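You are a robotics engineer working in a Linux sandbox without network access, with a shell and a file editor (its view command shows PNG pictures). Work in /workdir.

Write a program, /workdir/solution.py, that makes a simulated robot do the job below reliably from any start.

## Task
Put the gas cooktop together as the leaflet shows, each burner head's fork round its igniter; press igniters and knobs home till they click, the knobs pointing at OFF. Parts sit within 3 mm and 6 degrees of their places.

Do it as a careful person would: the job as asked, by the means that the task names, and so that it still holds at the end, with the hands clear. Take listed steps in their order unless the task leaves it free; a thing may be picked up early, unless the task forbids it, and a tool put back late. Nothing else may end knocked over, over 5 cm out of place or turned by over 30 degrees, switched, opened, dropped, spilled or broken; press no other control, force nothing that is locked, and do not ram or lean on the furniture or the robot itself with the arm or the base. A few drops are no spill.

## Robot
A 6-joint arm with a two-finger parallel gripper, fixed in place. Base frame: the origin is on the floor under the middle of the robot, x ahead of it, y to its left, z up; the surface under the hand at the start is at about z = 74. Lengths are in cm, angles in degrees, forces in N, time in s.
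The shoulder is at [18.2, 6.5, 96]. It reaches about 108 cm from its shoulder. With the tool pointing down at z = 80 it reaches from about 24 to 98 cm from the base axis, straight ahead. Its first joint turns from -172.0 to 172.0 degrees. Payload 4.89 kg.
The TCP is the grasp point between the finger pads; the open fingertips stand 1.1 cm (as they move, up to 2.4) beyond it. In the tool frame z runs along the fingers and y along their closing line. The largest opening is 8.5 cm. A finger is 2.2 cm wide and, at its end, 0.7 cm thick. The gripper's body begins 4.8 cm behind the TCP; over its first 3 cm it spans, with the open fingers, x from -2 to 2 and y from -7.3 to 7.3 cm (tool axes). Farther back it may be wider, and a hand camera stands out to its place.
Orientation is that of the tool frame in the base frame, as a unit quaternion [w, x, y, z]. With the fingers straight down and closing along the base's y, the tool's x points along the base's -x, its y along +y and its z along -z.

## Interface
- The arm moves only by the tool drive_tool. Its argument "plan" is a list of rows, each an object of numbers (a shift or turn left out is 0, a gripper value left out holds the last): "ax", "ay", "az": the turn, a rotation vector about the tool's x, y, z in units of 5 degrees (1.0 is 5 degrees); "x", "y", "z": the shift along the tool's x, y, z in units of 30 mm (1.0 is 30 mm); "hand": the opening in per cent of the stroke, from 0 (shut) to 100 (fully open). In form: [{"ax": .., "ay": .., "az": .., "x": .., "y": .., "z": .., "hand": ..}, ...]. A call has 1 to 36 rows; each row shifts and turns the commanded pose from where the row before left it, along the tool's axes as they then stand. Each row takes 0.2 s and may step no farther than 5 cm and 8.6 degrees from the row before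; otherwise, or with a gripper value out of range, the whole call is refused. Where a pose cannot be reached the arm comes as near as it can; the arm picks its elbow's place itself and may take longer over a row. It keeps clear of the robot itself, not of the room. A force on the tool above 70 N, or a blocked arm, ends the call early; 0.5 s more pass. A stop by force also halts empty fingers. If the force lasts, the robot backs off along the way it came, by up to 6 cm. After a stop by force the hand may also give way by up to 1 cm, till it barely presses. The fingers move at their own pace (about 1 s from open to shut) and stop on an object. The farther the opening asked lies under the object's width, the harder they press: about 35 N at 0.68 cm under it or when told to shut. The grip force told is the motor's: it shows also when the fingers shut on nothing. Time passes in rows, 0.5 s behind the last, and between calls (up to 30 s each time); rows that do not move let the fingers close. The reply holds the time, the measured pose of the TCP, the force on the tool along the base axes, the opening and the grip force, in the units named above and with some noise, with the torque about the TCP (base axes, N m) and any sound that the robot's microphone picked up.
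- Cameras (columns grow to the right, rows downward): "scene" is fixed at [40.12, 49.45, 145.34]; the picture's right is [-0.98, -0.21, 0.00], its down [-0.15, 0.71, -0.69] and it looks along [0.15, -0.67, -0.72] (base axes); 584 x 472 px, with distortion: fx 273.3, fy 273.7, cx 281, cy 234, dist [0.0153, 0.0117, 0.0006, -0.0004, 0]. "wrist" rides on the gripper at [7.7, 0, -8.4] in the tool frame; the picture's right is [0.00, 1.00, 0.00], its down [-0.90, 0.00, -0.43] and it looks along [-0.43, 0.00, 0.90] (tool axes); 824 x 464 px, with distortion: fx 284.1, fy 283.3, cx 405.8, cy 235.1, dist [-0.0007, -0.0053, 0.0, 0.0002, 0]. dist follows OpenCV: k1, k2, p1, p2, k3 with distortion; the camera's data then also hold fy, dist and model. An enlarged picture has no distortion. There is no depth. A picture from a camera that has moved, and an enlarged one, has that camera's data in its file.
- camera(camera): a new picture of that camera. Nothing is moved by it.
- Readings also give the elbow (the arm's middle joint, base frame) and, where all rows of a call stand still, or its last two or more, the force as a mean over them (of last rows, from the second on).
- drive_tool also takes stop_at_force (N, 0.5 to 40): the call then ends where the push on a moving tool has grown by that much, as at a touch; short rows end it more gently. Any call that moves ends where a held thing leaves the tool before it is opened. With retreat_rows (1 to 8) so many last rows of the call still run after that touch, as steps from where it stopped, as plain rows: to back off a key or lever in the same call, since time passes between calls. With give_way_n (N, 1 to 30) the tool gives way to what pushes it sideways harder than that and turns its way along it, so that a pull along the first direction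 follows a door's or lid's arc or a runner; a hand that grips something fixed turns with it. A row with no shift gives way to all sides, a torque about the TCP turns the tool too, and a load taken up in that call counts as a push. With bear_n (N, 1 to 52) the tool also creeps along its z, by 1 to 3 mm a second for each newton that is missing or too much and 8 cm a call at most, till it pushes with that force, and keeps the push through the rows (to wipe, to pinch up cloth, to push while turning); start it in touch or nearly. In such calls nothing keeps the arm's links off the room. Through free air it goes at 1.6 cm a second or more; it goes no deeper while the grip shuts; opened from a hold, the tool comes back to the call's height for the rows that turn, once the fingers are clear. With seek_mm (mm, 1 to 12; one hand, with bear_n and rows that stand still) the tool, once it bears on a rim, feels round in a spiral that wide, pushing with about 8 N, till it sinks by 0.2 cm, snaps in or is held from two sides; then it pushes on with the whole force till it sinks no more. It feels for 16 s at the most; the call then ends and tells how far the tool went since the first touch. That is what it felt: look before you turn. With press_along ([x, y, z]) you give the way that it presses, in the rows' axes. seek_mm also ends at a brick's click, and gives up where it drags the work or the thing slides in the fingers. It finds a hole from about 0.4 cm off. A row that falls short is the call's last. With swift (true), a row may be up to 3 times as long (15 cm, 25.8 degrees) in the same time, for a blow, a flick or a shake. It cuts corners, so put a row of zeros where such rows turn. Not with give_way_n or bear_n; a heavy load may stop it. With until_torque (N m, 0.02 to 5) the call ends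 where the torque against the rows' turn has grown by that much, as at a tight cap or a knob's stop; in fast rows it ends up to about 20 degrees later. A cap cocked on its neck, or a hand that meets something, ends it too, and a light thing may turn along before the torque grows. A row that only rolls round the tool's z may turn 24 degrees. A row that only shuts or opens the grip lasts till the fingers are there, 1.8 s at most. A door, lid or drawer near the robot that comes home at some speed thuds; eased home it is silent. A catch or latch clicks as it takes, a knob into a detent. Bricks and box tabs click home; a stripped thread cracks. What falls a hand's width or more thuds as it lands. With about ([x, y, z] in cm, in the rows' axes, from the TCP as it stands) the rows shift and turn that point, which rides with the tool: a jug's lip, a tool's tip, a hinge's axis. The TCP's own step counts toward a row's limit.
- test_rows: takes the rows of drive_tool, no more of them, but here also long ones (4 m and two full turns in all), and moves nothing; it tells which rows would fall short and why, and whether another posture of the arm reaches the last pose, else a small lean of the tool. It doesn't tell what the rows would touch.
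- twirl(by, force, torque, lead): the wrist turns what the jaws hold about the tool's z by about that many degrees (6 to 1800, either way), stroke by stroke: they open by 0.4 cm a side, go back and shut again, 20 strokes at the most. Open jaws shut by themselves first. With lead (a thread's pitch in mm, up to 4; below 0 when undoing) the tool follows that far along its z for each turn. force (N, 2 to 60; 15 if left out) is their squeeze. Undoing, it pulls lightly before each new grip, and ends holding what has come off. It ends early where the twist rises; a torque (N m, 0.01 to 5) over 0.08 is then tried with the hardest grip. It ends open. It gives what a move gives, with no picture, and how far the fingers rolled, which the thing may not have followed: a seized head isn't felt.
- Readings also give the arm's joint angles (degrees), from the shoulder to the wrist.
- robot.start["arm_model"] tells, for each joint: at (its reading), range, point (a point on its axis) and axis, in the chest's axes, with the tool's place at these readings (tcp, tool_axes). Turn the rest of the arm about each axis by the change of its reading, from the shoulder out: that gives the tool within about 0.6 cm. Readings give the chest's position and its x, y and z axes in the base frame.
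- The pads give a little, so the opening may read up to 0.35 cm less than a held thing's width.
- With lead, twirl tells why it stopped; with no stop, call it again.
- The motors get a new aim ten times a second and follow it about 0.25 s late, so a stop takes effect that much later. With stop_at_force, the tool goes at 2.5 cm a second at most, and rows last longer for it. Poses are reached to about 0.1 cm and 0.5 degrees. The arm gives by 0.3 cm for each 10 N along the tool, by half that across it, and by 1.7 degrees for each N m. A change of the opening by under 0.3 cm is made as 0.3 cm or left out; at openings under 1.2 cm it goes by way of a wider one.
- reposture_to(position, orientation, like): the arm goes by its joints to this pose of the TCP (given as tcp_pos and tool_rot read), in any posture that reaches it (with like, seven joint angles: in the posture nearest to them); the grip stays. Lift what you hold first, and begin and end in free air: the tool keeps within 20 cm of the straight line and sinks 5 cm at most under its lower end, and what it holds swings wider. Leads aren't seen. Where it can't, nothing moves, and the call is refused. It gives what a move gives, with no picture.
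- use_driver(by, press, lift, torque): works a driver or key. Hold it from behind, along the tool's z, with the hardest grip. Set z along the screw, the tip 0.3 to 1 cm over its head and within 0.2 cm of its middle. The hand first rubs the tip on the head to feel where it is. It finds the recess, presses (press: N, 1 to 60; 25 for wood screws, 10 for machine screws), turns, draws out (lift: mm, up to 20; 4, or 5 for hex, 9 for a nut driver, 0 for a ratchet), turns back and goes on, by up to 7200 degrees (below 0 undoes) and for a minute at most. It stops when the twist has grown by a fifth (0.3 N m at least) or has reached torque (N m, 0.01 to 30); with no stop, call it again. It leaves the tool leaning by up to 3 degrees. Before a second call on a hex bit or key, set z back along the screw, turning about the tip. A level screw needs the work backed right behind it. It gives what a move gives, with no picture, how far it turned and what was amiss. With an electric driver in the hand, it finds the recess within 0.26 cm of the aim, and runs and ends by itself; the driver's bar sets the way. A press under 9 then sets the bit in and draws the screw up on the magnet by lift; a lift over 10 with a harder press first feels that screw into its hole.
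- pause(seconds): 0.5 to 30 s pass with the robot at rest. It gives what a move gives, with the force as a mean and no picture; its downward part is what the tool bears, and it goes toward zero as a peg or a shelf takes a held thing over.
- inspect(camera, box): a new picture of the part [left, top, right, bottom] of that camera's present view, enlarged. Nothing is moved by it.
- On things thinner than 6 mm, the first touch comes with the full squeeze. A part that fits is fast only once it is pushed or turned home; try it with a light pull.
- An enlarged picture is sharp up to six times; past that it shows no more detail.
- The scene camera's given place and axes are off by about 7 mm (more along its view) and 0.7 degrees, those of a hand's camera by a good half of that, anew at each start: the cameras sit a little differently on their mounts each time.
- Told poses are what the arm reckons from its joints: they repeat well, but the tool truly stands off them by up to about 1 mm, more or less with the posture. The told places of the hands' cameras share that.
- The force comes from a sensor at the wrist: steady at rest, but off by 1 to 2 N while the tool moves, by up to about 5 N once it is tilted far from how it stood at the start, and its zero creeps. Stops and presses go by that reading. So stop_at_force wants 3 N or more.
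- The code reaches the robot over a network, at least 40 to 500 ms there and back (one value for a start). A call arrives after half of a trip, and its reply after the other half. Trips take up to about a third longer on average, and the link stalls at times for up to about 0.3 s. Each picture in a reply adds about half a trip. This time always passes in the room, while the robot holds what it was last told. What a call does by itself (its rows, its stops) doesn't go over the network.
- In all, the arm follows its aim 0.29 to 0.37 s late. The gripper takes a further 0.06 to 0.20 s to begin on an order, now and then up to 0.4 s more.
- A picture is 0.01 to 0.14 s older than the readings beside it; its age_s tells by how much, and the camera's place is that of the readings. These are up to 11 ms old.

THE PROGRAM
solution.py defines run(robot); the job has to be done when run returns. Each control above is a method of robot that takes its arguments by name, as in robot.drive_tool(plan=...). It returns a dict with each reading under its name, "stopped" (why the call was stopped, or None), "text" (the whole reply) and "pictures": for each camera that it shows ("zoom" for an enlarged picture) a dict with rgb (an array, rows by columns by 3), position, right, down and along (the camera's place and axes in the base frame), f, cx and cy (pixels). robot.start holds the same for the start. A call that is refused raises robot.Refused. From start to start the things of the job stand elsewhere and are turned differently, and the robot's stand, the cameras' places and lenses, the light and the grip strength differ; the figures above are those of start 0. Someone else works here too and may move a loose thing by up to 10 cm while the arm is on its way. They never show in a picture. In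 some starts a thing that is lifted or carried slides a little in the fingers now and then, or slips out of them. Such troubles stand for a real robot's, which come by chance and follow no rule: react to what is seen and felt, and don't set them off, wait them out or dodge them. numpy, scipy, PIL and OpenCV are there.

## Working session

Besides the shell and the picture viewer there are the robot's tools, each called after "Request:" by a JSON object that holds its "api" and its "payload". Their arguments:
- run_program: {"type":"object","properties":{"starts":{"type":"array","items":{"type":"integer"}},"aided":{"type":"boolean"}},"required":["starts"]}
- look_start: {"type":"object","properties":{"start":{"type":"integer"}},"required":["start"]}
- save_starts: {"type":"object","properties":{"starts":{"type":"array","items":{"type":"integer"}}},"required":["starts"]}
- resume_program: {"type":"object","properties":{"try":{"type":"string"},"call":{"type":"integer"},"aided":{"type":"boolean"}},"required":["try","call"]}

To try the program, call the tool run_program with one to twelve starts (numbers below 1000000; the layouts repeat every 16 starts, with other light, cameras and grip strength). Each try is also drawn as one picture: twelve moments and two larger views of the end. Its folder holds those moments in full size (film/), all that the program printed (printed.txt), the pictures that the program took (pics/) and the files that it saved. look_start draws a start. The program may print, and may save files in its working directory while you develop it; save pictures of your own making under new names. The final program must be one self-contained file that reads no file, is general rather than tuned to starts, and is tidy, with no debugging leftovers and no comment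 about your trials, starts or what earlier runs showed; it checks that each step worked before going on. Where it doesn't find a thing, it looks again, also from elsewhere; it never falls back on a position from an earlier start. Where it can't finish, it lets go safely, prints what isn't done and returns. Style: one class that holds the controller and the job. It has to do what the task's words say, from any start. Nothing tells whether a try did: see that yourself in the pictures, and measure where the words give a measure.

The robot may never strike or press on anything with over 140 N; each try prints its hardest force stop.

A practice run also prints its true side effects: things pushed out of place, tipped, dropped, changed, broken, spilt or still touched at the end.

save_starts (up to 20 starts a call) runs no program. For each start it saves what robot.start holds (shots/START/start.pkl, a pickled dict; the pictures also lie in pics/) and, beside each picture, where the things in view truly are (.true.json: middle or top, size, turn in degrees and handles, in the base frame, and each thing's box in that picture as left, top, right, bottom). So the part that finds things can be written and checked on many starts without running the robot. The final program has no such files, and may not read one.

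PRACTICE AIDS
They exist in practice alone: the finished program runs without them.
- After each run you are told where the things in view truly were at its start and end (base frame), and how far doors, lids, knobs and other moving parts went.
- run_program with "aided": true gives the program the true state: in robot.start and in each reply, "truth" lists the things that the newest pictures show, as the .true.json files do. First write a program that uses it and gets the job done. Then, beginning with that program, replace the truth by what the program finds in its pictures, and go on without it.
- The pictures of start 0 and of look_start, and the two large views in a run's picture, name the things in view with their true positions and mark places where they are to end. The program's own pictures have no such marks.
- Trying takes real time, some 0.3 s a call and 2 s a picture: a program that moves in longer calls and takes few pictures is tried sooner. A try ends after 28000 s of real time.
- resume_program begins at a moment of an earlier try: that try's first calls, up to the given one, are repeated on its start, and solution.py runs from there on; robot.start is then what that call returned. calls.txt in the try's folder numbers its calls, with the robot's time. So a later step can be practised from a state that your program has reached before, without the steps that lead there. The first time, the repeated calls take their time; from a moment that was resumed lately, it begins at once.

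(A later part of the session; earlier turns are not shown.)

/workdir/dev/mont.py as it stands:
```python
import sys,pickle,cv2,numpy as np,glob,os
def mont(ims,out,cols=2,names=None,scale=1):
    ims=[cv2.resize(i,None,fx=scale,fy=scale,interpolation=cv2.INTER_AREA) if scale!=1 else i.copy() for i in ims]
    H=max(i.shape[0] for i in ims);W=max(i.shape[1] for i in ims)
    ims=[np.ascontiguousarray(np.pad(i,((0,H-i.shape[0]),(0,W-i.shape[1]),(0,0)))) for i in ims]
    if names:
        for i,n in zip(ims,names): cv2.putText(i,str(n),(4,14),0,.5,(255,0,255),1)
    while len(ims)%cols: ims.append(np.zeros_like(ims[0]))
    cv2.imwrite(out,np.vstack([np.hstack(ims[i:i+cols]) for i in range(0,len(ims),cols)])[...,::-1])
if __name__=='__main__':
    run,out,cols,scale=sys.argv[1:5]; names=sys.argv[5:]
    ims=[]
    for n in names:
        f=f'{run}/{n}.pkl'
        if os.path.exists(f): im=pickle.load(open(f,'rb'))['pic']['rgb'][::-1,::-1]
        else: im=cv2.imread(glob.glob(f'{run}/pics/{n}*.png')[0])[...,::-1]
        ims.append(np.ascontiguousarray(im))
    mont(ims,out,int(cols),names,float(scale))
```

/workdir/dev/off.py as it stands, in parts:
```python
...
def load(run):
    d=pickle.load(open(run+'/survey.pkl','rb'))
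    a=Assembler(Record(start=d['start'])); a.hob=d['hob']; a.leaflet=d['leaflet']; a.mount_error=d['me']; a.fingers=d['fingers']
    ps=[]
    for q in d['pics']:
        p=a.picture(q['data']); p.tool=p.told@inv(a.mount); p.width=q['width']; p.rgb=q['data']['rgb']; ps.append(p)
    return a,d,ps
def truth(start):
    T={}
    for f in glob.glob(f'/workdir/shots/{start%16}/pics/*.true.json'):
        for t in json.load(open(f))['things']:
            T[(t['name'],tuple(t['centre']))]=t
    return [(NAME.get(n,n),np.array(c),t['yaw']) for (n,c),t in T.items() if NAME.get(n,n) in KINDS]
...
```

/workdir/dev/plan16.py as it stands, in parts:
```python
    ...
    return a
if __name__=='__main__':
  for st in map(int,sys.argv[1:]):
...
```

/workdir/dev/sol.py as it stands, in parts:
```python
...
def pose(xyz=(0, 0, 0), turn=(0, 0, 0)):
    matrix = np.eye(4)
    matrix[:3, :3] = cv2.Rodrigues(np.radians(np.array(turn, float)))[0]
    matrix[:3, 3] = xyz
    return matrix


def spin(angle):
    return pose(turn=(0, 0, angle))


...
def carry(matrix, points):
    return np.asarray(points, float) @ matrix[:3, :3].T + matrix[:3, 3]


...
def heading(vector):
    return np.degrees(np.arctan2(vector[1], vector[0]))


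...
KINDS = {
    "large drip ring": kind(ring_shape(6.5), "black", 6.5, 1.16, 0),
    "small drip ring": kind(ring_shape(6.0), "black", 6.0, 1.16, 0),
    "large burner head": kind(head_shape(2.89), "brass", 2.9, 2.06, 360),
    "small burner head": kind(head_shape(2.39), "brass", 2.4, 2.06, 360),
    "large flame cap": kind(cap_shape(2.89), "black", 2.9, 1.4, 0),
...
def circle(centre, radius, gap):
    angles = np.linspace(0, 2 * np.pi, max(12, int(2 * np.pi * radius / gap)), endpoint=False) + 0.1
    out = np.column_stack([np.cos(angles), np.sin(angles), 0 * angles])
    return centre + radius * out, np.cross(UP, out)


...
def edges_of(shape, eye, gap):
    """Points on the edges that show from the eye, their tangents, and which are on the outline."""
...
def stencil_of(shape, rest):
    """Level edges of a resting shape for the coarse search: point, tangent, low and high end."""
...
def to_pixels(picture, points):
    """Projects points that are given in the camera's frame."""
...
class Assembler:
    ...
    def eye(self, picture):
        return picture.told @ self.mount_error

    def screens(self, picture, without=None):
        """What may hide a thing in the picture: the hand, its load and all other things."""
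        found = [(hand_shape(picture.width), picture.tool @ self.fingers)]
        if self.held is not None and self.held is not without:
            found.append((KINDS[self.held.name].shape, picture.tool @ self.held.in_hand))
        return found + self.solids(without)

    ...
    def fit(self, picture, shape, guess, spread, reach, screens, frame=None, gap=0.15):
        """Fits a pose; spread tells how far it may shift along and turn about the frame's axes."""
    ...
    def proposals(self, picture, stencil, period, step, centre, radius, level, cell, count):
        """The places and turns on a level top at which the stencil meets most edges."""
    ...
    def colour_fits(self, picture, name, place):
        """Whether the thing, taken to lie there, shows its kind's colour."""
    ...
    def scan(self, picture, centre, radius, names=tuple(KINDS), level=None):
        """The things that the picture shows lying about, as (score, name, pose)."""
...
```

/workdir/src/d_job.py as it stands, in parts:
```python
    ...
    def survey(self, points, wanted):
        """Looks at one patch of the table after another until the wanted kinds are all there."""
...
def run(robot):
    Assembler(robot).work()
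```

View /workdir/v/a.png

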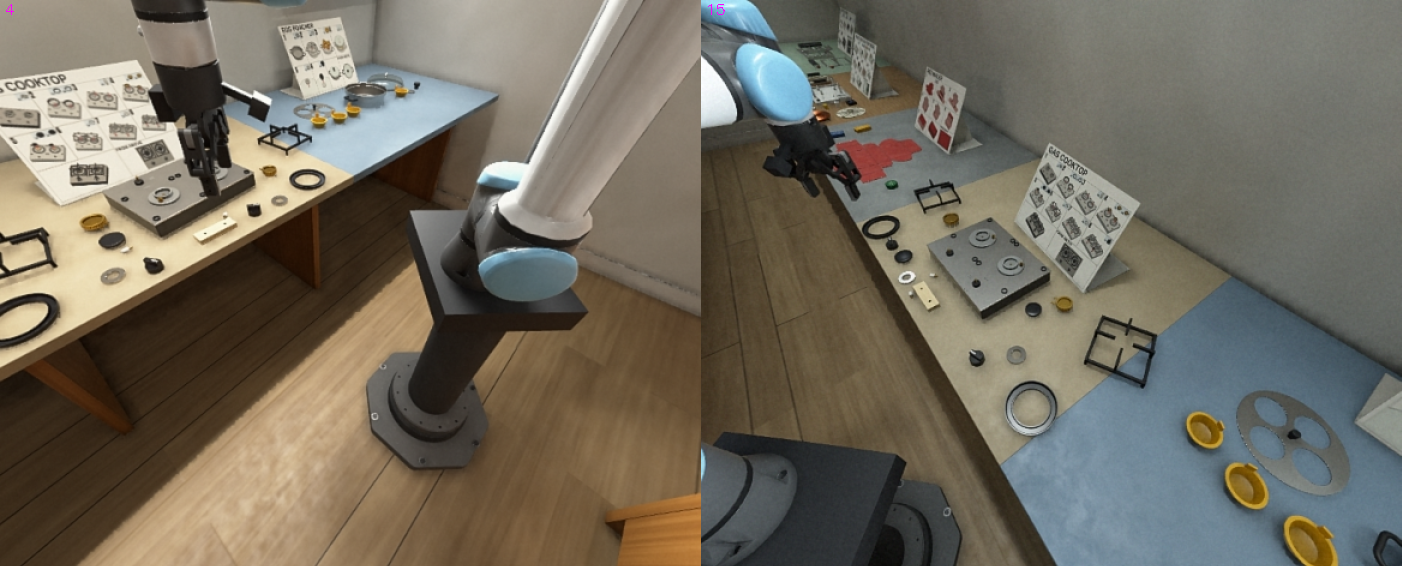

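Request:
{"api": "run_program", "payload": {"starts": [1,2,3,4,5,6,7,8]}}

```text
start 1: the program ran to its end; ended at 47 s after 32 calls; force stops 0; side effects: none; picture: runs/012_start1/film.png
truly, at the start (base frame, cm): two-burner cooktop body middle [71.1, -33.1, 77.6], turned -132.0 degrees; large drip ring middle [90.1, 11.0, 74.6], turned 66.0 degrees; large burner head middle [97.0, -24.5, 75.0], turned 19.0 degrees; large flame cap middle [86.1, -11.4, 74.7], turned -160.0 degrees; pan support middle [110.8, -10.3, 76.7], turned -112.0 degrees; chrome bezel middle [67.7, -2.5, 74.4], turned 143.0 degrees; small drip ring middle [32.0, -49.4, 74.6], turned -115.0 degrees; small burner head middle [57.1, -55.0, 75.0], turned 24.0 degrees; small flame cap middle [47.3, -44.9, 74.7], turned -108.0 degrees; pan support middle [43.3, -67.0, 76.7], turned -78.0 degrees; chrome bezel middle [64.3, -66.1, 74.4], turned -32.0 degrees; gas knob middle [75.2, -4.9, 75.5], turned -109.0 degrees; white igniter middle [64.7, -8.9, 74.6], turned -92.0 degrees; gas knob middle [44.9, -28.9, 75.5], turned 139.0 degrees; white igniter middle [56.1, -24.0, 74.6], turned -2.0 degrees
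truly, at the end (base frame, cm): two-burner cooktop body middle [71.1, -33.1, 77.6], turned -132.0 degrees; large drip ring middle [90.1, 11.0, 74.6], turned 66.0 degrees; large burner head middle [97.0, -24.5, 75.0], turned 19.0 degrees; large flame cap middle [86.1, -11.4, 74.7], turned -160.0 degrees; pan support middle [110.8, -10.3, 76.7], turned -112.0 degrees; chrome bezel middle [67.7, -2.5, 74.4], turned 143.0 degrees; small drip ring middle [32.0, -49.4, 74.6], turned -115.0 degrees; small burner head middle [57.1, -55.0, 75.0], turned 24.0 degrees; small flame cap middle [47.3, -44.9, 74.7], turned -108.0 degrees; pan support middle [43.3, -67.0, 76.7], turned -78.0 degrees; chrome bezel middle [64.3, -66.1, 74.4], turned -32.0 degrees; gas knob middle [75.2, -4.9, 75.5], turned -109.0 degrees; white igniter middle [64.7, -8.9, 74.6], turned -92.0 degrees; gas knob middle [44.9, -28.9, 75.5], turned 139.0 degrees; white igniter middle [56.1, -24.0, 74.6], turned -2.0 degrees
True True True [ 0.09 -0.03 -0.02]

start 2: the program ran to its end; ended at 57 s after 32 calls; force stops 0; side effects: none; picture: runs/012_start2/film.png
truly, at the start (base frame, cm): two-burner cooktop body middle [70.0, -35.9, 77.6], turned -135.0 degrees; large drip ring middle [85.9, -1.3, 74.6], turned -33.0 degrees; large burner head middle [102.5, -27.4, 75.0], turned -7.0 degrees; large flame cap middle [91.4, -22.6, 74.7], turned 142.0 degrees; pan support middle [109.5, -13.8, 76.7], turned 133.0 degrees; chrome bezel middle [81.6, -15.8, 74.4], turned -131.0 degrees; small drip ring middle [31.5, -56.6, 74.6], turned 118.0 degrees; small burner head middle [61.6, -61.3, 75.0], turned 117.0 degrees; small flame cap middle [52.1, -51.0, 74.7], turned -49.0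 degrees; pan support middle [54.1, -74.4, 76.7], turned -148.0 degrees; chrome bezel middle [44.3, -36.3, 74.4], turned 175.0 degrees; gas knob middle [72.4, -7.6, 75.5], turned -68.0 degrees; white igniter middle [49.3, -31.2, 74.6], turned 141.0 degrees; gas knob middle [42.8, -49.8, 75.5], turned 36.0 degrees; white igniter middle [51.8, -24.0, 74.6], turned -100.0 degrees; igniter holder middle [57.8, -23.7, 74.8], turned -135.0 degrees
truly, at the end (base frame, cm): two-burner cooktop body middle [70.0, -35.9, 77.6], turned -135.0 degrees; large drip ring middle [85.9, -1.3, 74.6], turned -33.0 degrees; large burner head middle [102.5, -27.4, 75.0], turned -7.0 degrees; large flame cap middle [91.4, -22.6, 74.7], turned 142.0 degrees; pan support middle [109.5, -13.8, 76.7], turned 133.0 degrees; chrome bezel middle [81.6, -15.8, 74.4], turned -131.0 degrees; small drip ring middle [31.5, -56.6, 74.6], turned 118.0 degrees; small burner head middle [61.6, -61.3, 75.0], turned 117.0 degrees; small flame cap middle [52.1, -51.0, 74.7], turned -49.0 degrees; pan support middle [54.1, -74.4, 76.7], turned -148.0 degrees; chrome bezel middle [44.3, -36.3, 74.4], turned 175.0 degrees; gas knob middle [72.4, -7.6, 75.5], turned -68.0 degrees; white igniter middle [49.3, -31.2, 74.6], turned 141.0 degrees; gas knob middle [42.8, -49.8, 75.5], turned 36.0 degrees; igniter holder middle [57.8, -23.7, 74.8], turned -135.0 degrees
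True True True [ 0.1   0.01 -0.03]

start 3: the program ran to its end; ended at 49 s after 32 calls; force stops 0; side effects: none; picture: runs/012_start3/film.png
truly, at the start (base frame, cm): two-burner cooktop body middle [69.9, -31.4, 77.6], turned -134.0 degrees; large drip ring middle [96.6, 14.5, 74.6], turned -166.0 degrees; large burner head middle [88.8, -15.3, 75.0], turned -148.0 degrees; large flame cap middle [81.0, 7.1, 74.7], turned 144.0 degrees; pan support middle [101.8, -7.8, 76.7], turned -50.0 degrees; chrome bezel middle [66.7, -6.7, 74.4], turned -157.0 degrees; small drip ring middle [23.1, -47.7, 74.6], turned -102.0 degrees; small burner head middle [47.0, -40.6, 75.0], turned 109.0 degrees; small flame cap middle [41.7, -51.7, 74.7], turned -76.0 degrees; pan support middle [52.2, -64.5, 76.7], turned 24.0 degrees; chrome bezel middle [41.7, -30.1, 74.4], turned -116.0 degrees; gas knob middle [82.4, -7.4, 75.5], turned -119.0 degrees; white igniter middle [60.2, -16.1, 74.6], turned 163.0 degrees; gas knob middle [32.4, -39.1, 75.5], turned 54.0 degrees; white igniter middle [52.6, -20.4, 74.6], turned -27.0 degrees; igniter holder middle [54.2, -13.1, 74.8], turned -135.0 degrees
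truly, at the end (base frame, cm): two-burner cooktop body middle [69.9, -31.4, 77.6], turned -134.0 degrees; large drip ring middle [96.6, 14.5, 74.6], turned -166.0 degrees; large burner head middle [88.8, -15.3, 75.0], turned -148.0 degrees; large flame cap middle [81.0, 7.1, 74.7], turned 144.0 degrees; pan support middle [101.8, -7.8, 76.7], turned -50.0 degrees; chrome bezel middle [66.7, -6.7, 74.4], turned -157.0 degrees; small drip ring middle [23.1, -47.7, 74.6], turned -102.0 degrees; small burner head middle [47.0, -40.6, 75.0], turned 109.0 degrees; small flame cap middle [41.7, -51.7, 74.7], turned -76.0 degrees; pan support middle [52.2, -64.5, 76.7], turned 24.0 degrees; chrome bezel middle [41.7, -30.1, 74.4], turned -116.0 degrees; gas knob middle [82.4, -7.4, 75.5], turned -119.0 degrees; white igniter middle [60.2, -16.1, 74.6], turned 163.0 degrees; gas knob middle [32.4, -39.1, 75.5], turned 54.0 degrees; gas cooktop leaflet middle [94.9, -45.4, 87.3], turned -140.0 degrees
True True True [-0.09 -0.02 -0.07]

start 4: the program ran to its end; ended at 48 s after 28 calls; force stops 0; side effects: none; picture: runs/012_start4/film.png
truly, at the start (base frame, cm): two-burner cooktop body middle [81.0, -38.4, 77.6], turned 52.0 degrees; large drip ring middle [100.4, 7.9, 74.6], turned -179.0 degrees; large burner head middle [100.1, -23.1, 75.0], turned 154.0 degrees; large flame cap middle [93.4, -16.5, 74.7], turned 122.0 degrees; pan support middle [112.4, -9.4, 76.7], turned -55.0 degrees; chrome bezel middle [88.1, -4.0, 74.4], turned 51.0 degrees; small drip ring middle [44.5, -47.4, 74.6], turned 146.0 degrees; small burner head middle [57.9, -52.3, 75.0], turned -36.0 degrees; small flame cap middle [76.3, -68.3, 74.7], turned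 17.0 degrees; pan support middle [53.8, -75.9, 76.7], turned -38.0 degrees; chrome bezel middle [52.7, -35.1, 74.4], turned -104.0 degrees; gas knob middle [79.7, -6.6, 75.5], turned 73.0 degrees; white igniter middle [88.7, -12.9, 74.6], turned -132.0 degrees; gas knob middle [59.4, -29.1, 75.5], turned 104.0 degrees; white igniter middle [67.4, -27.3, 74.6], turned 96.0 degrees; igniter holder middle [68.4, -20.2, 74.8], turned -135.0 degrees
truly, at the end (base frame, cm): two-burner cooktop body middle [81.0, -38.4, 77.6], turned 52.0 degrees; large drip ring middle [100.4, 7.9, 74.6], turned -179.0 degrees; large burner head middle [100.1, -23.1, 75.0], turned 154.0 degrees; large flame cap middle [93.4, -16.5, 74.7], turned 122.0 degrees; pan support middle [112.4, -9.4, 76.7], turned -55.0 degrees; chrome bezel middle [88.1, -4.0, 74.4], turned 51.0 degrees; small drip ring middle [44.5, -47.4, 74.6], turned 146.0 degrees; small burner head middle [57.9, -52.3, 75.0], turned -36.0 degrees; small flame cap middle [76.3, -68.3, 74.7], turned 17.0 degrees; pan support middle [53.8, -75.9, 76.7], turned -38.0 degrees; chrome bezel middle [52.7, -35.1, 74.4], turned -104.0 degrees; gas knob middle [79.7, -6.6, 75.5], turned 73.0 degrees; white igniter middle [88.7, -12.9, 74.6], turned -132.0 degrees; gas knob middle [59.4, -29.1, 75.5], turned 104.0 degrees; igniter holder middle [68.4, -20.2, 74.8], turned -135.0 degrees
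True False True [-0.02 -0.07  0.04]

start 5: the program ran to its end; ended at 47 s after 32 calls; force stops 0; side effects: none; picture: runs/012_start5/film.png
truly, at the start (base frame, cm): two-burner cooktop body middle [66.5, -25.3, 77.6], turned -135.0 degrees; large drip ring middle [83.8, 5.7, 74.6], turned 130.0 degrees; large burner head middle [91.1, -16.2, 75.0], turned 148.0 degrees; large flame cap middle [63.8, -1.9, 74.7], turned -26.0 degrees; pan support middle [106.9, -8.4, 76.7], turned -2.0 degrees; chrome bezel middle [80.8, -8.5, 74.4], turned 76.0 degrees; small drip ring middle [30.5, -54.1, 74.6], turned -25.0 degrees; small burner head middle [48.4, -44.8, 75.0], turned -64.0 degrees; small flame cap middle [71.5, -45.8, 74.7], turned -79.0 degrees; pan support middle [48.5, -64.3, 76.7], turned -49.0 degrees; chrome bezel middle [39.0, -41.3, 74.4], turned 127.0 degrees; gas knob middle [74.9, -1.6, 75.5], turned 120.0 degrees; white igniter middle [54.6, -6.5, 74.6], turned -40.0 degrees; gas knob middle [36.1, -31.6, 75.5], turned -66.0 degrees; white igniter middle [50.3, -9.6, 74.6], turned -159.0 degrees
truly, at the end (base frame, cm): two-burner cooktop body middle [66.5, -25.3, 77.6], turned -135.0 degrees; large drip ring middle [83.8, 5.7, 74.6], turned 130.0 degrees; large burner head middle [91.1, -16.2, 75.0], turned 148.0 degrees; large flame cap middle [63.8, -1.9, 74.7], turned -26.0 degrees; pan support middle [106.9, -8.4, 76.7], turned -2.0 degrees; chrome bezel middle [80.8, -8.5, 74.4], turned 76.0 degrees; small drip ring middle [30.5, -54.1, 74.6], turned -25.0 degrees; small burner head middle [48.4, -44.8, 75.0], turned -64.0 degrees; small flame cap middle [71.5, -45.8, 74.7], turned -79.0 degrees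; pan support middle [48.5, -64.3, 76.7], turned -49.0 degrees; chrome bezel middle [39.0, -41.3, 74.4], turned 127.0 degrees; gas knob middle [74.9, -1.6, 75.5], turned 120.0 degrees; white igniter middle [54.6, -6.5, 74.6], turned -40.0 degrees; gas knob middle [36.1, -31.6, 75.5], turned -66.0 degrees; white igniter middle [50.3, -9.6, 74.6], turned -159.0 degrees; igniter holder middle [54.2, -13.1, 74.8], turned -135.0 degrees
True True True [0.06 0.02 0.  ]

start 6: the program ran to its end; ended at 58 s after 32 calls; force stops 0; side effects: none; picture: runs/012_start6/film.png
truly, at the start (base frame, cm): two-burner cooktop body middle [68.6, -15.0, 77.6], turned -137.0 degrees; large drip ring middle [89.2, 24.1, 74.6], turned -10.0 degrees; large burner head middle [93.7, 1.0, 75.0], turned 20.0 degrees; large flame cap middle [83.7, 4.4, 74.7], turned -125.0 degrees; pan support middle [107.9, 12.9, 76.7], turned -100.0 degrees; chrome bezel middle [75.6, 13.1, 74.4], turned 11.0 degrees; small drip ring middle [29.3, -33.5, 74.6], turned -150.0 degrees; small burner head middle [55.3, -37.0, 75.0], turned -70.0 degrees; small flame cap middle [44.5, -31.4, 74.7], turned 117.0 degrees; pan support middle [47.5, -56.8, 76.7], turned 108.0 degrees; chrome bezel middle [39.4, -21.2, 74.4], turned -159.0 degrees; gas knob middle [66.3, 10.0, 75.5], turned -127.0 degrees; white igniter middle [61.5, 4.2, 74.6], turned 42.0 degrees; gas knob middle [46.4, -11.2, 75.5], turned 174.0 degrees; white igniter middle [50.7, -2.5, 74.6], turned 21.0 degrees
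truly, at the end (base frame, cm): two-burner cooktop body middle [68.6, -15.0, 77.6], turned -137.0 degrees; large drip ring middle [89.2, 24.1, 74.6], turned -10.0 degrees; large burner head middle [93.7, 1.0, 75.0], turned 20.0 degrees; large flame cap middle [83.7, 4.4, 74.7], turned -125.0 degrees; pan support middle [107.9, 12.9, 76.7], turned -100.0 degrees; chrome bezel middle [75.6, 13.1, 74.4], turned 11.0 degrees; small drip ring middle [29.3, -33.5, 74.6], turned -150.0 degrees; small burner head middle [55.3, -37.0, 75.0], turned -70.0 degrees; small flame cap middle [44.5, -31.4, 74.7], turned 117.0 degrees; pan support middle [47.5, -56.8, 76.7], turned 108.0 degrees; chrome bezel middle [39.4, -21.2, 74.4], turned -159.0 degrees; gas knob middle [66.3, 10.0, 75.5], turned -127.0 degrees; white igniter middle [61.5, 4.2, 74.6], turned 42.0 degrees; gas knob middle [46.4, -11.2, 75.5], turned 174.0 degrees; white igniter middle [50.7, -2.5, 74.6], turned 21.0 degrees; gas cooktop leaflet middle [90.1, -35.6, 87.3], turned -124.0 degrees
True True True [-0.14  0.04 -0.02]

start 7: the program ran to its end; ended at 49 s after 32 calls; force stops 0; side effects: none; picture: runs/012_start7/film.png
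truly, at the start (base frame, cm): two-burner cooktop body middle [70.0, -21.8, 77.6], turned -135.0 degrees; large drip ring middle [96.1, 17.9, 74.6], turned 8.0 degrees; large burner head middle [98.4, -14.0, 75.0], turned -165.0 degrees; large flame cap middle [92.2, -7.1, 74.7], turned 134.0 degrees; pan support middle [107.9, 0.7, 76.7], turned 145.0 degrees; chrome bezel middle [81.5, 0.4, 74.4], turned -102.0 degrees; small drip ring middle [33.6, -33.5, 74.6], turned -25.0 degrees; small burner head middle [57.7, -41.0, 75.0], turned 129.0 degrees; small flame cap middle [69.3, -60.7, 74.7], turned -20.0 degrees; pan support middle [46.3, -52.1, 76.7], turned -138.0 degrees; chrome bezel middle [51.4, -34.1, 74.4], turned 145.0 degrees; gas knob middle [74.3, 4.2, 75.5], turned -77.0 degrees; white igniter middle [54.7, -8.5, 74.6], turned 6.0 degrees; gas knob middle [45.5, -20.0, 75.5], turned 74.0 degrees; white igniter middle [51.2, -16.4, 74.6], turned -78.0 degrees
truly, at the end (base frame, cm): two-burner cooktop body middle [70.0, -21.8, 77.6], turned -135.0 degrees; large drip ring middle [96.1, 17.9, 74.6], turned 8.0 degrees; large burner head middle [98.4, -14.0, 75.0], turned -165.0 degrees; large flame cap middle [92.2, -7.1, 74.7], turned 134.0 degrees; pan support middle [107.9, 0.7, 76.7], turned 145.0 degrees; chrome bezel middle [81.5, 0.4, 74.4], turned -102.0 degrees; small drip ring middle [33.6, -33.5, 74.6], turned -25.0 degrees; small burner head middle [57.7, -41.0, 75.0], turned 129.0 degrees; small flame cap middle [69.3, -60.7, 74.7], turned -20.0 degrees; pan support middle [46.3, -52.1, 76.7], turned -138.0 degrees; chrome bezel middle [51.4, -34.1, 74.4], turned 145.0 degrees; gas knob middle [74.3, 4.2, 75.5], turned -77.0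 degrees; white igniter middle [54.7, -8.5, 74.6], turned 6.0 degrees; gas knob middle [45.5, -20.0, 75.5], turned 74.0 degrees; white igniter middle [51.2, -16.4, 74.6], turned -78.0 degrees; gas cooktop leaflet middle [92.9, -45.7, 87.3], turned -133.0 degrees
True True True [-0.1  -0.1  -0.01]

start 8: the program ran to its end; ended at 48 s after 32 calls; force stops 0; side effects: none; picture: runs/012_start8/film.png
truly, at the start (base frame, cm): two-burner cooktop body middle [73.5, -18.3, 77.6], turned -135.0 degrees; large drip ring middle [94.2, 17.4, 74.6], turned 1.0 degrees; large burner head middle [93.2, -4.2, 75.0], turned 167.0 degrees; large flame cap middle [70.1, 3.3, 74.7], turned 158.0 degrees; pan support middle [109.6, -0.3, 76.7], turned 141.0 degrees; chrome bezel middle [84.9, 2.8, 74.4], turned -133.0 degrees; small drip ring middle [38.6, -41.2, 74.6], turned -57.0 degrees; small burner head middle [60.3, -36.0, 75.0], turned -57.0 degrees; small flame cap middle [48.3, -18.5, 74.7], turned 82.0 degrees; pan support middle [54.2, -53.2, 76.7], turned 85.0 degrees; chrome bezel middle [53.9, -30.8, 74.4], turned -119.0 degrees; gas knob middle [77.8, 8.6, 75.5], turned -107.0 degrees; white igniter middle [61.5, 0.4, 74.6], turned -98.0 degrees; gas knob middle [40.3, -26.9, 75.5], turned 96.0 degrees; white igniter middle [52.4, -12.8, 74.6], turned -165.0 degrees; igniter holder middle [58.3, -9.1, 74.8], turned -133.0 degrees
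truly, at the end (base frame, cm): two-burner cooktop body middle [73.5, -18.3, 77.6], turned -135.0 degrees; large drip ring middle [94.2, 17.4, 74.6], turned 1.0 degrees; large burner head middle [93.2, -4.2, 75.0], turned 167.0 degrees; large flame cap middle [70.1, 3.3, 74.7], turned 158.0 degrees; pan support middle [109.6, -0.3, 76.7], turned 141.0 degrees; chrome bezel middle [84.9, 2.8, 74.4], turned -133.0 degrees; small drip ring middle [38.6, -41.2, 74.6], turned -57.0 degrees; small burner head middle [60.3, -36.0, 75.0], turned -57.0 degrees; small flame cap middle [48.3, -18.5, 74.7], turned 82.0 degrees; pan support middle [54.2, -53.2, 76.7], turned 85.0 degrees; chrome bezel middle [53.9, -30.8, 74.4], turned -119.0 degrees; gas knob middle [77.8, 8.6, 75.5], turned -107.0 degrees; white igniter middle [61.5, 0.4, 74.6], turned -98.0 degrees; gas knob middle [40.3, -26.9, 75.5], turned 96.0 degrees; white igniter middle [52.4, -12.8, 74.6], turned -165.0 degrees; gas cooktop leaflet middle [94.8, -37.2, 87.3], turned -131.0 degrees
True True True [-0.13 -0.06 -0.05]
```

```bash
cd /workdir
cat > dev/t2.py <<'E'
from off import *
from multiprocessing import Pool
def one(run):
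    a,d,ps=load(run); st=int(run.split('start')[-1]); T=truth(st); out=[]
    lf=None if a.leaflet is None else (carry(inv(a.hob),a.leaflet[:3,3]).round(1),round(heading((inv(a.hob)@a.leaflet)[:3,0])))
    recs=[]
    for k,(p,c) in enumerate(zip(ps[d['n0']:],d['cs'])):
        for s,n,pl in a.scan(p,c,30):
            e=min([norm(c2[:2]-pl[:2,3]) for n2,c2,y in T if n2==n],default=99)
            near=min(T,key=lambda t:norm(t[1][:2]-pl[:2,3]))
            recs.append((k,n,s,e<1.1,near[0] if norm(near[1][:2]-pl[:2,3])<3 else None,pl))
    miss=[n for n,c,y in T if not any(r[1]==n and r[2]>1.1 and norm(c[:2]-r[5][:2,3])<1.1 for r in recs)]
    best=[(n,round(max([r[2] for r in recs if r[1]==n and norm(c[:2]-r[5][:2,3])<1.1],default=0),2)) for n,c,y in T]
    return st,lf,miss,[b for b in best if b[1]<1.25],[(r[0],r[1],round(r[2],2),r[4]) for r in recs if not r[3] and r[2]>1.0],recs
if __name__=='__main__':
    R=Pool(2).map(one,sys.argv[1:])
    for r in R: print(*[str(x).replace('np.float64','') for x in r[:5]],sep='\n   ')
    pickle.dump(R,open('/tmp/recs.pkl','wb'))
E
cd dev; time OMP_NUM_THREADS=1 python3 t2.py ../runs/012_start?
```

```text
1
   (array([-5.9, 18.4, -4.6]), 0)
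   ['igniter']
   [('large drip ring', (1.13)), ('small drip ring', (1.17)), ('igniter', 0)]
   [(0, 'small burner head', (1.03), 'large burner head'), (2, 'holder', (1.5), None)]
2
   (array([-2.7, 27.1, -5.2]), 5)
   ['large drip ring']
   [('large drip ring', 0), ('small drip ring', (1.12))]
   [(1, 'small burner head', (1.09), 'large burner head'), (3, 'bezel', (1.03), 'small flame cap'), (6, 'small burner head', (1.1), 'large burner head')]
3
   (array([-8.3, 17.4, -5. ]), -6)
   ['large drip ring']
   [('large drip ring', 0), ('small drip ring', (1.22))]
   [(0, 'small burner head', (1.1), 'large burner head'), (1, 'small burner head', (1.16), 'large burner head'), (6, 'small burner head', (1.1), 'large burner head')]
4
   None
   ['large drip ring', 'small drip ring']
   [('large drip ring', 0), ('small drip ring', (1.03))]
   [(2, 'large flame cap', (1.03), None), (2, 'small flame cap', (1.18), None), (2, 'bezel', (1.14), None), (2, 'bezel', (1.09), None), (2, 'knob', (1.07), None), (3, 'small burner head', (1.02), 'large burner head'), (3, 'large flame cap', (1.03), None), (3, 'small flame cap', (1.09), None), (3, 'bezel', (1.03), None), (4, 'small burner head', (1.08), 'large burner head'), (6, 'bezel', (1.04), 'small flame cap'), (7, 'small burner head', (1.18), 'large burner head'), (7, 'small flame cap', (1.0), 'large flame cap')]
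5
   (array([-2.5, 27.4, -5.3]), -7)
   ['large drip ring', 'small drip ring', 'igniter']
   [('large drip ring', 0), ('small drip ring', 0), ('igniter', 0)]
   [(0, 'small burner head', (1.03), 'large burner head'), (2, 'small flame cap', (1.15), 'bezel'), (2, 'holder', (1.43), None), (4, 'small burner head', (1.04), None), (5, 'small burner head', (1.05), 'large burner head'), (6, 'small burner head', (1.11), 'large burner head')]
6
   (array([ 0.1, 19.2, -4.9]), 13)
   ['igniter']
   [('large drip ring', (1.13)), ('small drip ring', (1.12)), ('igniter', (1.09))]
   [(2, 'holder', (1.35), None), (6, 'small burner head', (1.02), 'large burner head'), (7, 'holder', (1.48), None)]
7
   (array([ 1.2, 23.6, -5.4]), 2)
   ['igniter', 'igniter']
   [('igniter', 0), ('igniter', 0)]
   [(0, 'small burner head', (1.06), 'large burner head'), (1, 'small burner head', (1.03), 'large burner head'), (2, 'small flame cap', (1.13), 'bezel'), (2, 'holder', (1.25), None), (5, 'small burner head', (1.17), 'large burner head'), (6, 'small burner head', (1.13), 'large burner head'), (6, 'holder', (1.19), None)]
8
   (array([-1. , 18.4, -5.2]), 4)
   ['small drip ring', 'knob', 'igniter']
   [('small drip ring', 0), ('knob', 0), ('igniter', 0)]
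   [(0, 'small burner head', (1.04), 'large burner head'), (1, 'small burner head', (1.06), 'large burner head'), (2, 'small flame cap', (1.09), 'bezel'), (5, 'small burner head', (1.09), 'large burner head'), (6, 'small burner head', (1.11), 'large burner head')]
real	1m29.960s
user	2m52.487s
sys	0m2.421s
```

```bash
cd /workdir/dev; cat > t3.py <<'E'
from off import *
def crop(run,name,k=None,idx=0):
    a,d,ps=load(run); st=int(run.split('start')[-1]); T=[t for t in truth(st) if t[0]==name]; ims=[]
    for n,c,y in T[idx:idx+1]:
        best=None
        for p in ps[d['n0']:]:
            u=to_pixels(p,carry(inv(a.eye(p)),c)); m=min(*u,*(p.size-u))
            if best is None or m>best[0]: best=(m,p,u)
        m,p,u=best; r=int(p.focal[0]/norm(c-p.told[:3,3])*(KINDS[n].radius*1.3+1))
        im=np.pad(p.rgb,((300,300),(300,300),(0,0)))[int(u[1])+300-r:int(u[1])+300+r,int(u[0])+300-r:int(u[0])+300+r]
        return cv2.resize(im,(300,300),interpolation=cv2.INTER_CUBIC)
if __name__=='__main__':
    L=[(1,'large drip ring',0),(2,'large drip ring',0),(3,'large drip ring',0),(4,'large drip ring',0),(4,'small drip ring',0),(5,'large drip ring',0),(5,'small drip ring',0),(8,'small drip ring',0),(7,'large drip ring',0),(6,'small drip ring',0),
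    (1,'igniter',0),(1,'igniter',1),(5,'igniter',0),(5,'igniter',1),(6,'igniter',0),(7,'igniter',0),(7,'igniter',1),(8,'igniter',0),(8,'igniter',1),(8,'knob',0)]
    mont([crop(f'../runs/012_start{s}',n,idx=i) for s,n,i in L],'../v/a.png',5,[f'{s} {n}' for s,n,i in L])
E
python3 t3.py
```

```text
(no output)
```

View /workdir/v/a.png

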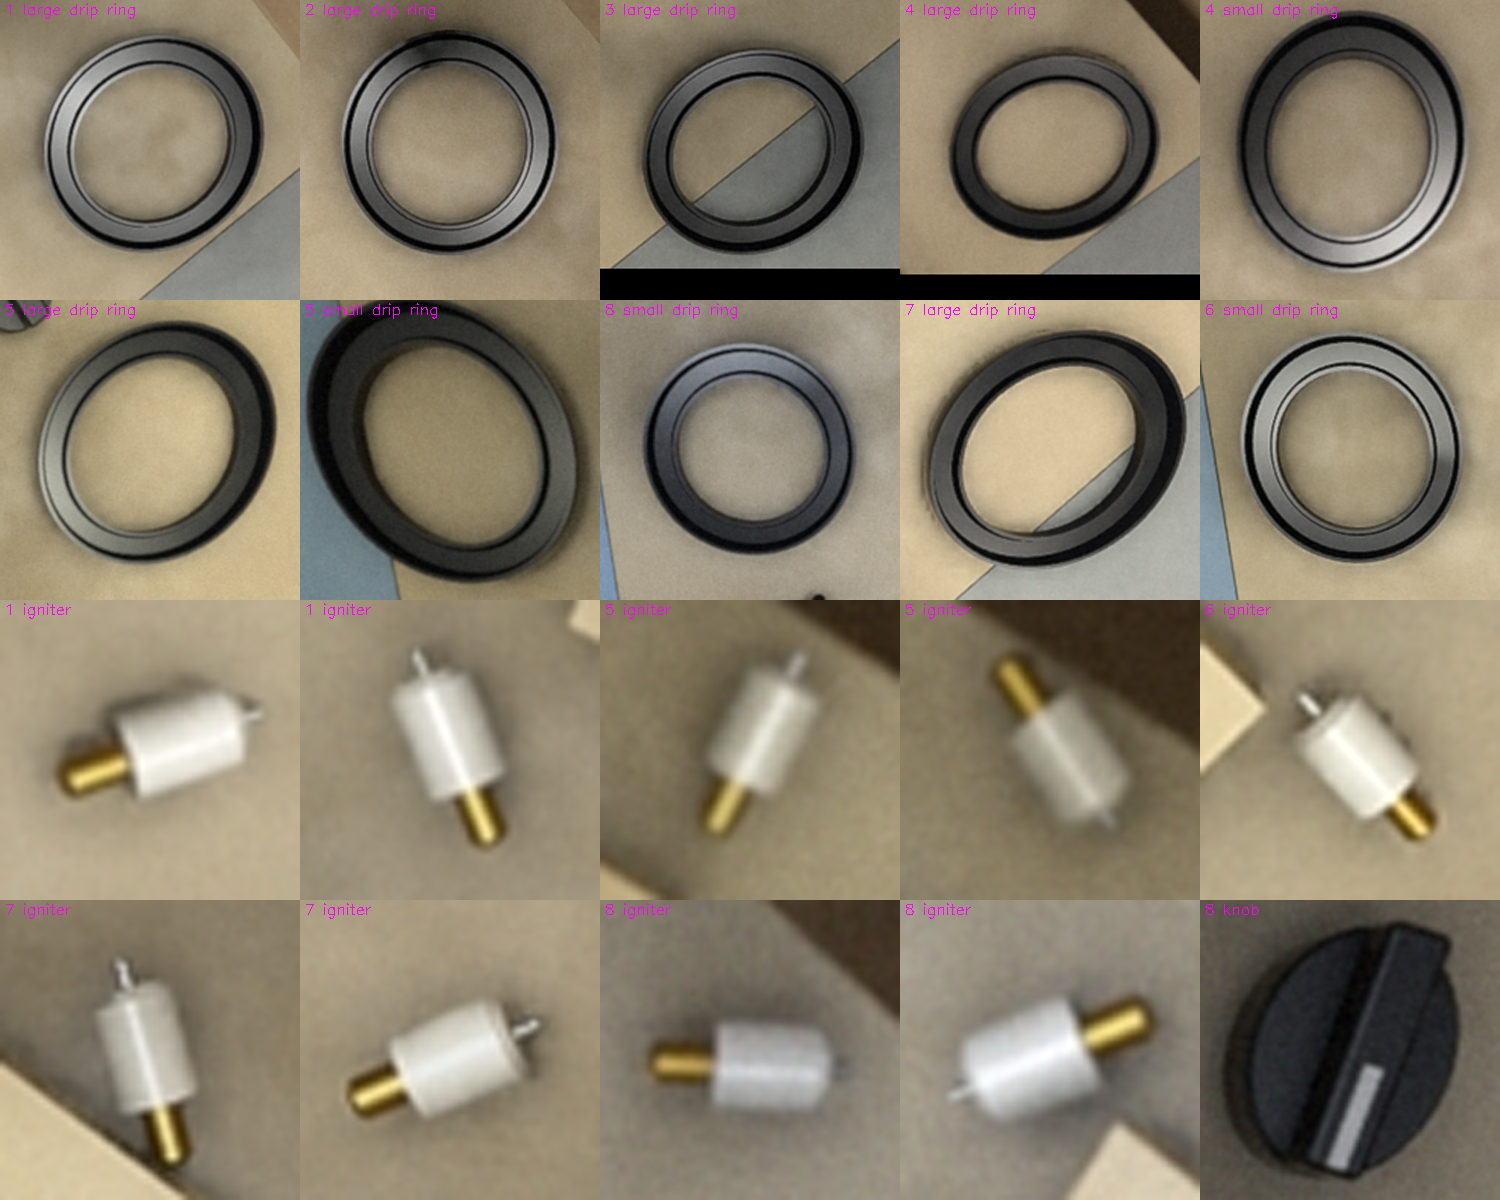

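```bash
cd /workdir/dev; python3 - <<'E'
import json,glob,collections
S=collections.defaultdict(lambda: collections.defaultdict(list))
for st in range(16):
    for f in glob.glob(f'../shots/{st}/pics/*.true.json'):
        for t in json.load(open(f))['things']:
            if st not in S[t['name']][tuple(t['size'])]: S[t['name']][tuple(t['size'])].append(st)
for n,v in S.items():
    if any(k in n for k in('cooktop','ring','head','flame','support','bezel','knob','igniter')): print(n,{k:(x if len(x)<6 else len(x)) for k,x in v.items()})
E
cat > t4.py <<'E'
from off import *
L=[(2,'large drip ring'),(3,'large drip ring'),(4,'large drip ring'),(5,'small drip ring'),(8,'small drip ring'),(7,'igniter'),(5,'igniter'),(8,'knob')]
for st,name in L:
    a,d,ps=load(f'../runs/012_start{st}'); m=KINDS[name]
    for n,c,y in [t for t in truth(st) if t[0]==name]:
        for k,(p,cc) in enumerate(zip(ps[d['n0']:],d['cs'])):
            u=to_pixels(p,carry(inv(a.eye(p)),c))
            if min(*u,*(p.size-u))<20: continue
            period = 360 if m.rest[2, 2] < 0.5 else m.period
            G=a.proposals(p,stencil_of(m.shape,m.rest),period,12,cc,30,a.hob[2,3]-5,.2,30)
            r=[i for i,g in enumerate(G) if norm(g[:2,3]-c[:2])<1]
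            s=''
            if r:
                g=G[r[0]]
                for turn in (0,180) if name in('knob','igniter') else (0,):
                    pl,q=a.fit(p,m.shape,g@spin(turn)@m.rest,(.25,.25,.04,0,0,8*(period>0)),.5,a.screens(p),pose(g[:3,3]),gap=0.04*m.radius+.03)
                    s+=f' | e{norm(pl[:2,3]-c[:2]):.2f} o{q.outline:.2f} i{q.inner:.2f} sh{q.shown:.2f} col {a.colour_fits(p,name,pl)}'
            print(st,name,k,'rank',r[:1],s)
E
python3 t4.py
```

```text
two-burner cooktop body {(34.2, 24.7, 7.3): 16}
large drip ring {(13.0, 13.0, 1.2): 16}
large burner head {(7.2, 5.8, 2.1): 16}
large flame cap {(5.8, 5.8, 1.4): 16}
pan support {(15.1, 15.1, 5.4): 16}
chrome bezel {(5.0, 5.0, 0.8): 16}
small drip ring {(12.0, 12.0, 1.2): 16}
small burner head {(6.2, 4.8, 2.1): 16}
small flame cap {(4.8, 4.8, 1.4): 16}
gas knob {(3.8, 3.8, 3.0): 16}
white igniter {(1.2, 1.2, 2.9): 16}
igniter holder {(11.0, 3.6, 1.6): 10}
2 large drip ring 0 rank [0]  | e0.17 o0.55 i0.97 sh1.00 col True
2 large drip ring 6 rank [0]  | e0.10 o0.58 i0.88 sh1.00 col True
3 large drip ring 0 rank [0]  | e0.17 o0.36 i0.86 sh1.00 col True
4 large drip ring 4 rank [0]  | e0.09 o0.42 i0.77 sh1.00 col True
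4 large drip ring 7 rank [0]  | e0.09 o0.57 i0.77 sh0.87 col True
5 small drip ring 3 rank [0]  | e0.07 o0.38 i0.76 sh1.00 col True
5 small drip ring 4 rank [0]  | e0.13 o0.20 i0.88 sh0.57 col True
5 small drip ring 7 rank [0]  | e0.15 o0.37 i0.79 sh1.00 col True
8 small drip ring 3 rank [0]  | e0.09 o0.48 i0.82 sh1.00 col True
8 small drip ring 7 rank [0]  | e0.03 o0.42 i0.89 sh0.85 col True
7 igniter 2 rank [6]  | e0.65 o0.91 i0.70 sh1.00 col True | e0.97 o0.54 i0.48 sh1.00 col False
7 igniter 2 rank [14]  | e0.73 o0.82 i0.65 sh1.00 col True | e0.82 o0.68 i0.63 sh1.00 col False
7 igniter 3 rank [6]  | e0.65 o0.85 i0.86 sh1.00 col True | e0.85 o0.58 i0.58 sh1.00 col False
5 igniter 2 rank [1]  | e0.49 o0.96 i0.75 sh1.00 col True | e1.08 o0.74 i0.91 sh1.00 col False
5 igniter 2 rank [17]  | e0.63 o0.90 i0.96 sh1.00 col True | e0.97 o0.69 i0.50 sh1.00 col False
8 knob 0 rank [0]  | e0.10 o0.97 i0.73 sh1.00 col False | e0.10 o0.97 i0.83 sh1.00 col False
8 knob 6 rank [0]  | e0.07 o0.93 i0.85 sh1.00 col True | e0.07 o0.93 i0.94 sh1.00 col True
8 knob 3 rank [0]  | e0.09 o0.96 i0.93 sh1.00 col False | e0.10 o0.96 i0.82 sh1.00 col False
```

```bash
cd /workdir/dev; cat > t5.py <<'E'
from off import *
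def big(a,p,shape,pl,Z=3,size=700,gap=.15):
    seen=inv(a.eye(p))@pl
    pts,_,ol=edges_of(shape,inv(seen)[:3,3],gap); u=to_pixels(p,carry(seen,pts))
    c=(u.max(0)+u.min(0))/2; Z=size/(np.ptp(u,axis=0).max()*1.15)
    M=np.array([[Z,0,size/2-Z*c[0]],[0,Z,size/2-Z*c[1]]])
    rgb=getattr(p,'rgb',None)
    im=cv2.warpAffine(np.ascontiguousarray(rgb),M,(size,size),flags=cv2.INTER_CUBIC)
    im=(255*(im/255)**.65).astype(np.uint8)
    for (x,y),o in zip(u*Z+M[:,2],ol): cv2.circle(im,(int(round(x)),int(round(y))),1,(255,0,0) if o else (0,255,0),-1)
    return im
if __name__=='__main__':
  ims=[]
  for st,name,k in [(3,'large drip ring',0),(5,'small drip ring',3),(8,'small drip ring',3),(2,'large drip ring',0)]:
    a,d,ps=load(f'../runs/012_start{st}'); m=KINDS[name]; p=ps[d['n0']+k]
    n,c,y=[t for t in truth(st) if t[0]==name][0]
    g=pose((*c[:2],a.hob[2,3]-5))
    pl,q=a.fit(p,m.shape,g,(.25,.25,.04,0,0,0),.5,a.screens(p),g,gap=.3); print(q,pl[:3,3],a.hob[2,3])
    pl2,q=a.fit(p,m.shape,g,(.25,.25,.4,0,0,0),.5,a.screens(p),g,gap=.3); print('   free z',q,pl2[:3,3])
    ims.append(big(a,p,m.shape,pl,gap=.4))
  mont(ims,'../v/a.png',2)
E
python3 t5.py
```

```text
namespace(outline=np.float64(0.35918367346938773), inner=np.float64(0.8576642335766423), shown=np.float64(1.0)) [96.77 14.49 74.07] 79.08198037533867
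   free z namespace(outline=np.float64(0.3836734693877551), inner=np.float64(0.8740875912408759), shown=np.float64(1.0)) [96.84 14.56 73.87]
namespace(outline=np.float64(0.38461538461538464), inner=np.float64(0.7549407114624506), shown=np.float64(1.0)) [ 30.42 -54.12  73.95] 78.95318416866272
   free z namespace(outline=np.float64(0.38461538461538464), inner=np.float64(0.7648221343873518), shown=np.float64(1.0)) [ 30.42 -54.12  73.95]
namespace(outline=np.float64(0.4703196347031963), inner=np.float64(0.814453125), shown=np.float64(1.0)) [ 38.65 -41.27  74.02] 79.018774803976
   free z namespace(outline=np.float64(0.4383561643835616), inner=np.float64(0.826171875), shown=np.float64(1.0)) [ 38.65 -41.26  74.05]
namespace(outline=np.float64(0.588), inner=np.float64(0.9597806215722121), shown=np.float64(1.0)) [85.75 -1.37 74.01] 79.01088281200471
   free z namespace(outline=np.float64(0.604), inner=np.float64(0.9414990859232175), shown=np.float64(1.0)) [85.75 -1.37 74.04]
```

View /workdir/v/a.png

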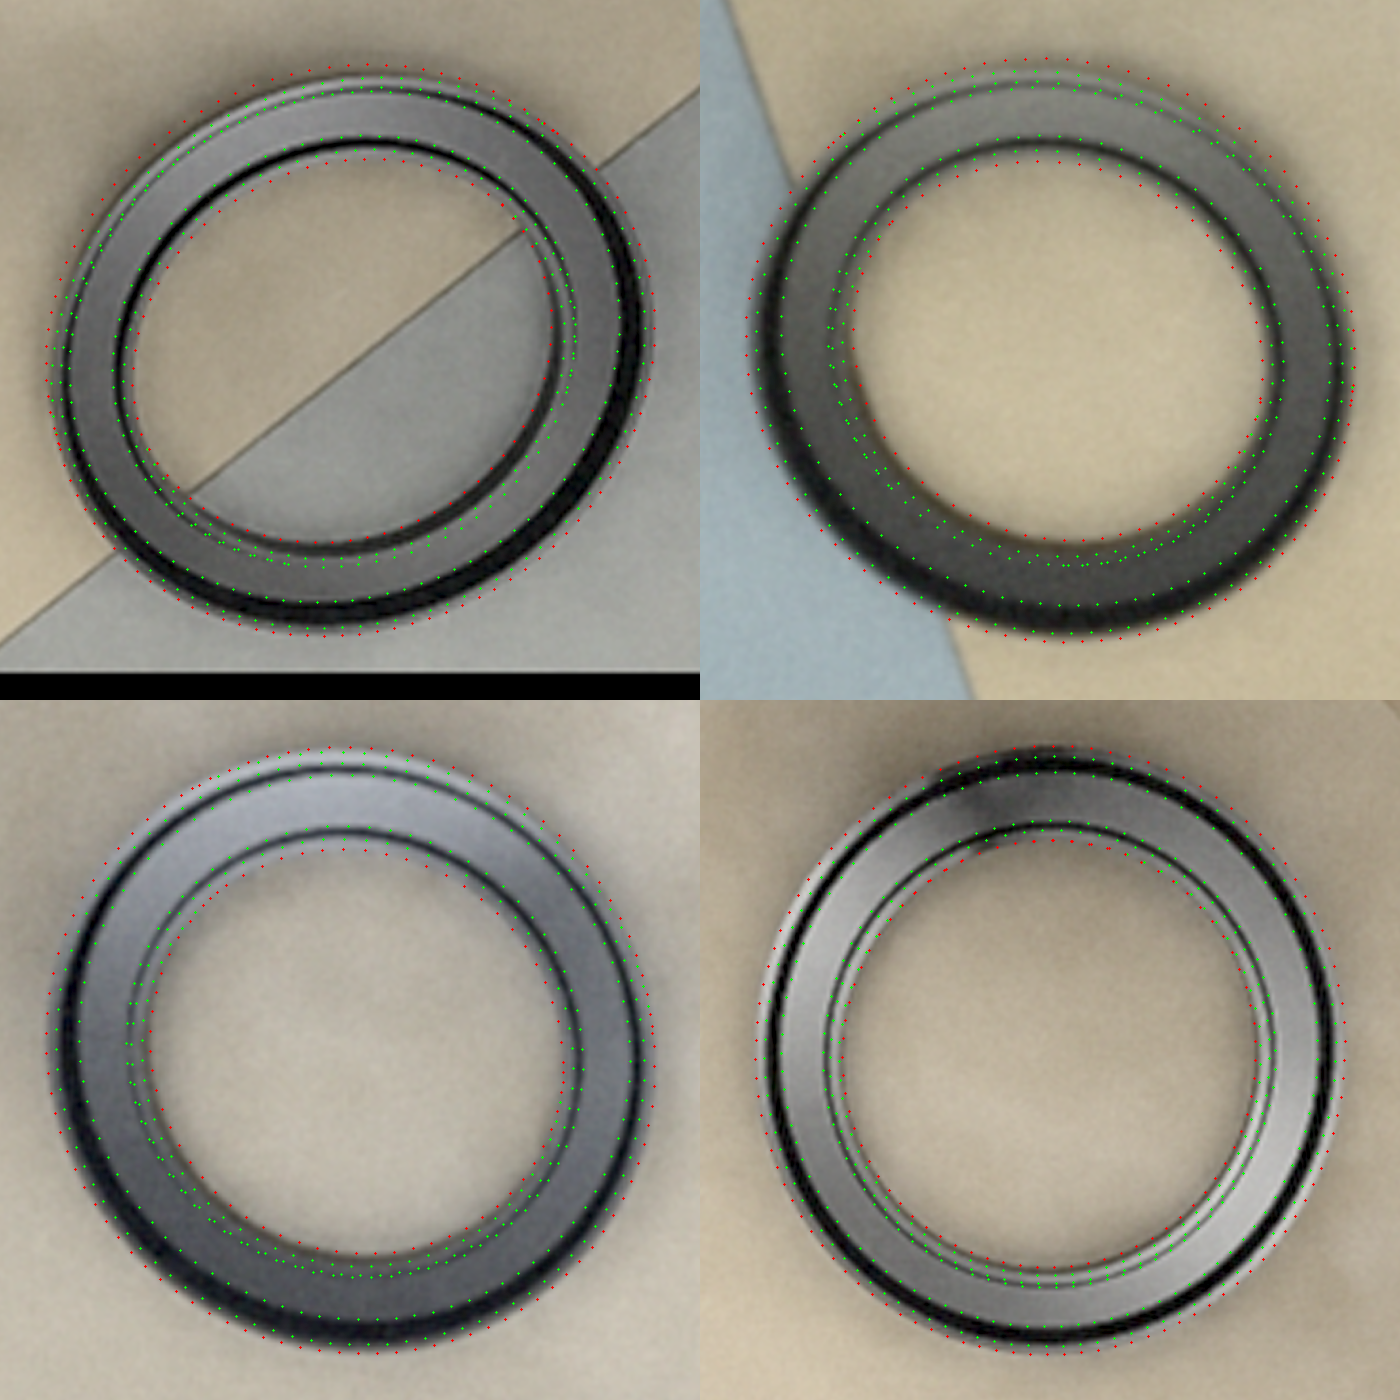

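```bash
cd /workdir; ls runs/012_start4/pics/*.png | xargs -n1 basename | tr '\n' ' '; python3 - <<'E'
import sys; sys.path.insert(0,'dev')
from off import *
a,d,ps=load('runs/012_start4'); print(d['n0'],len(ps),len(d['cs']))
mont([p.rgb for p in ps[:2]+ps[d['n0']:]],'v/a.png',3,None,.6)
E
```

```text
000_scene.png 000_wrist.png 003_wrist.png 006_zoom.png 008_zoom.png 011_zoom.png 013_zoom.png 014_zoom.png 017_zoom.png 019_zoom.png 022_zoom.png 024_zoom.png 027_zoom.png 029_zoom.png 032_zoom.png 034_zoom.png 6 14 8
```

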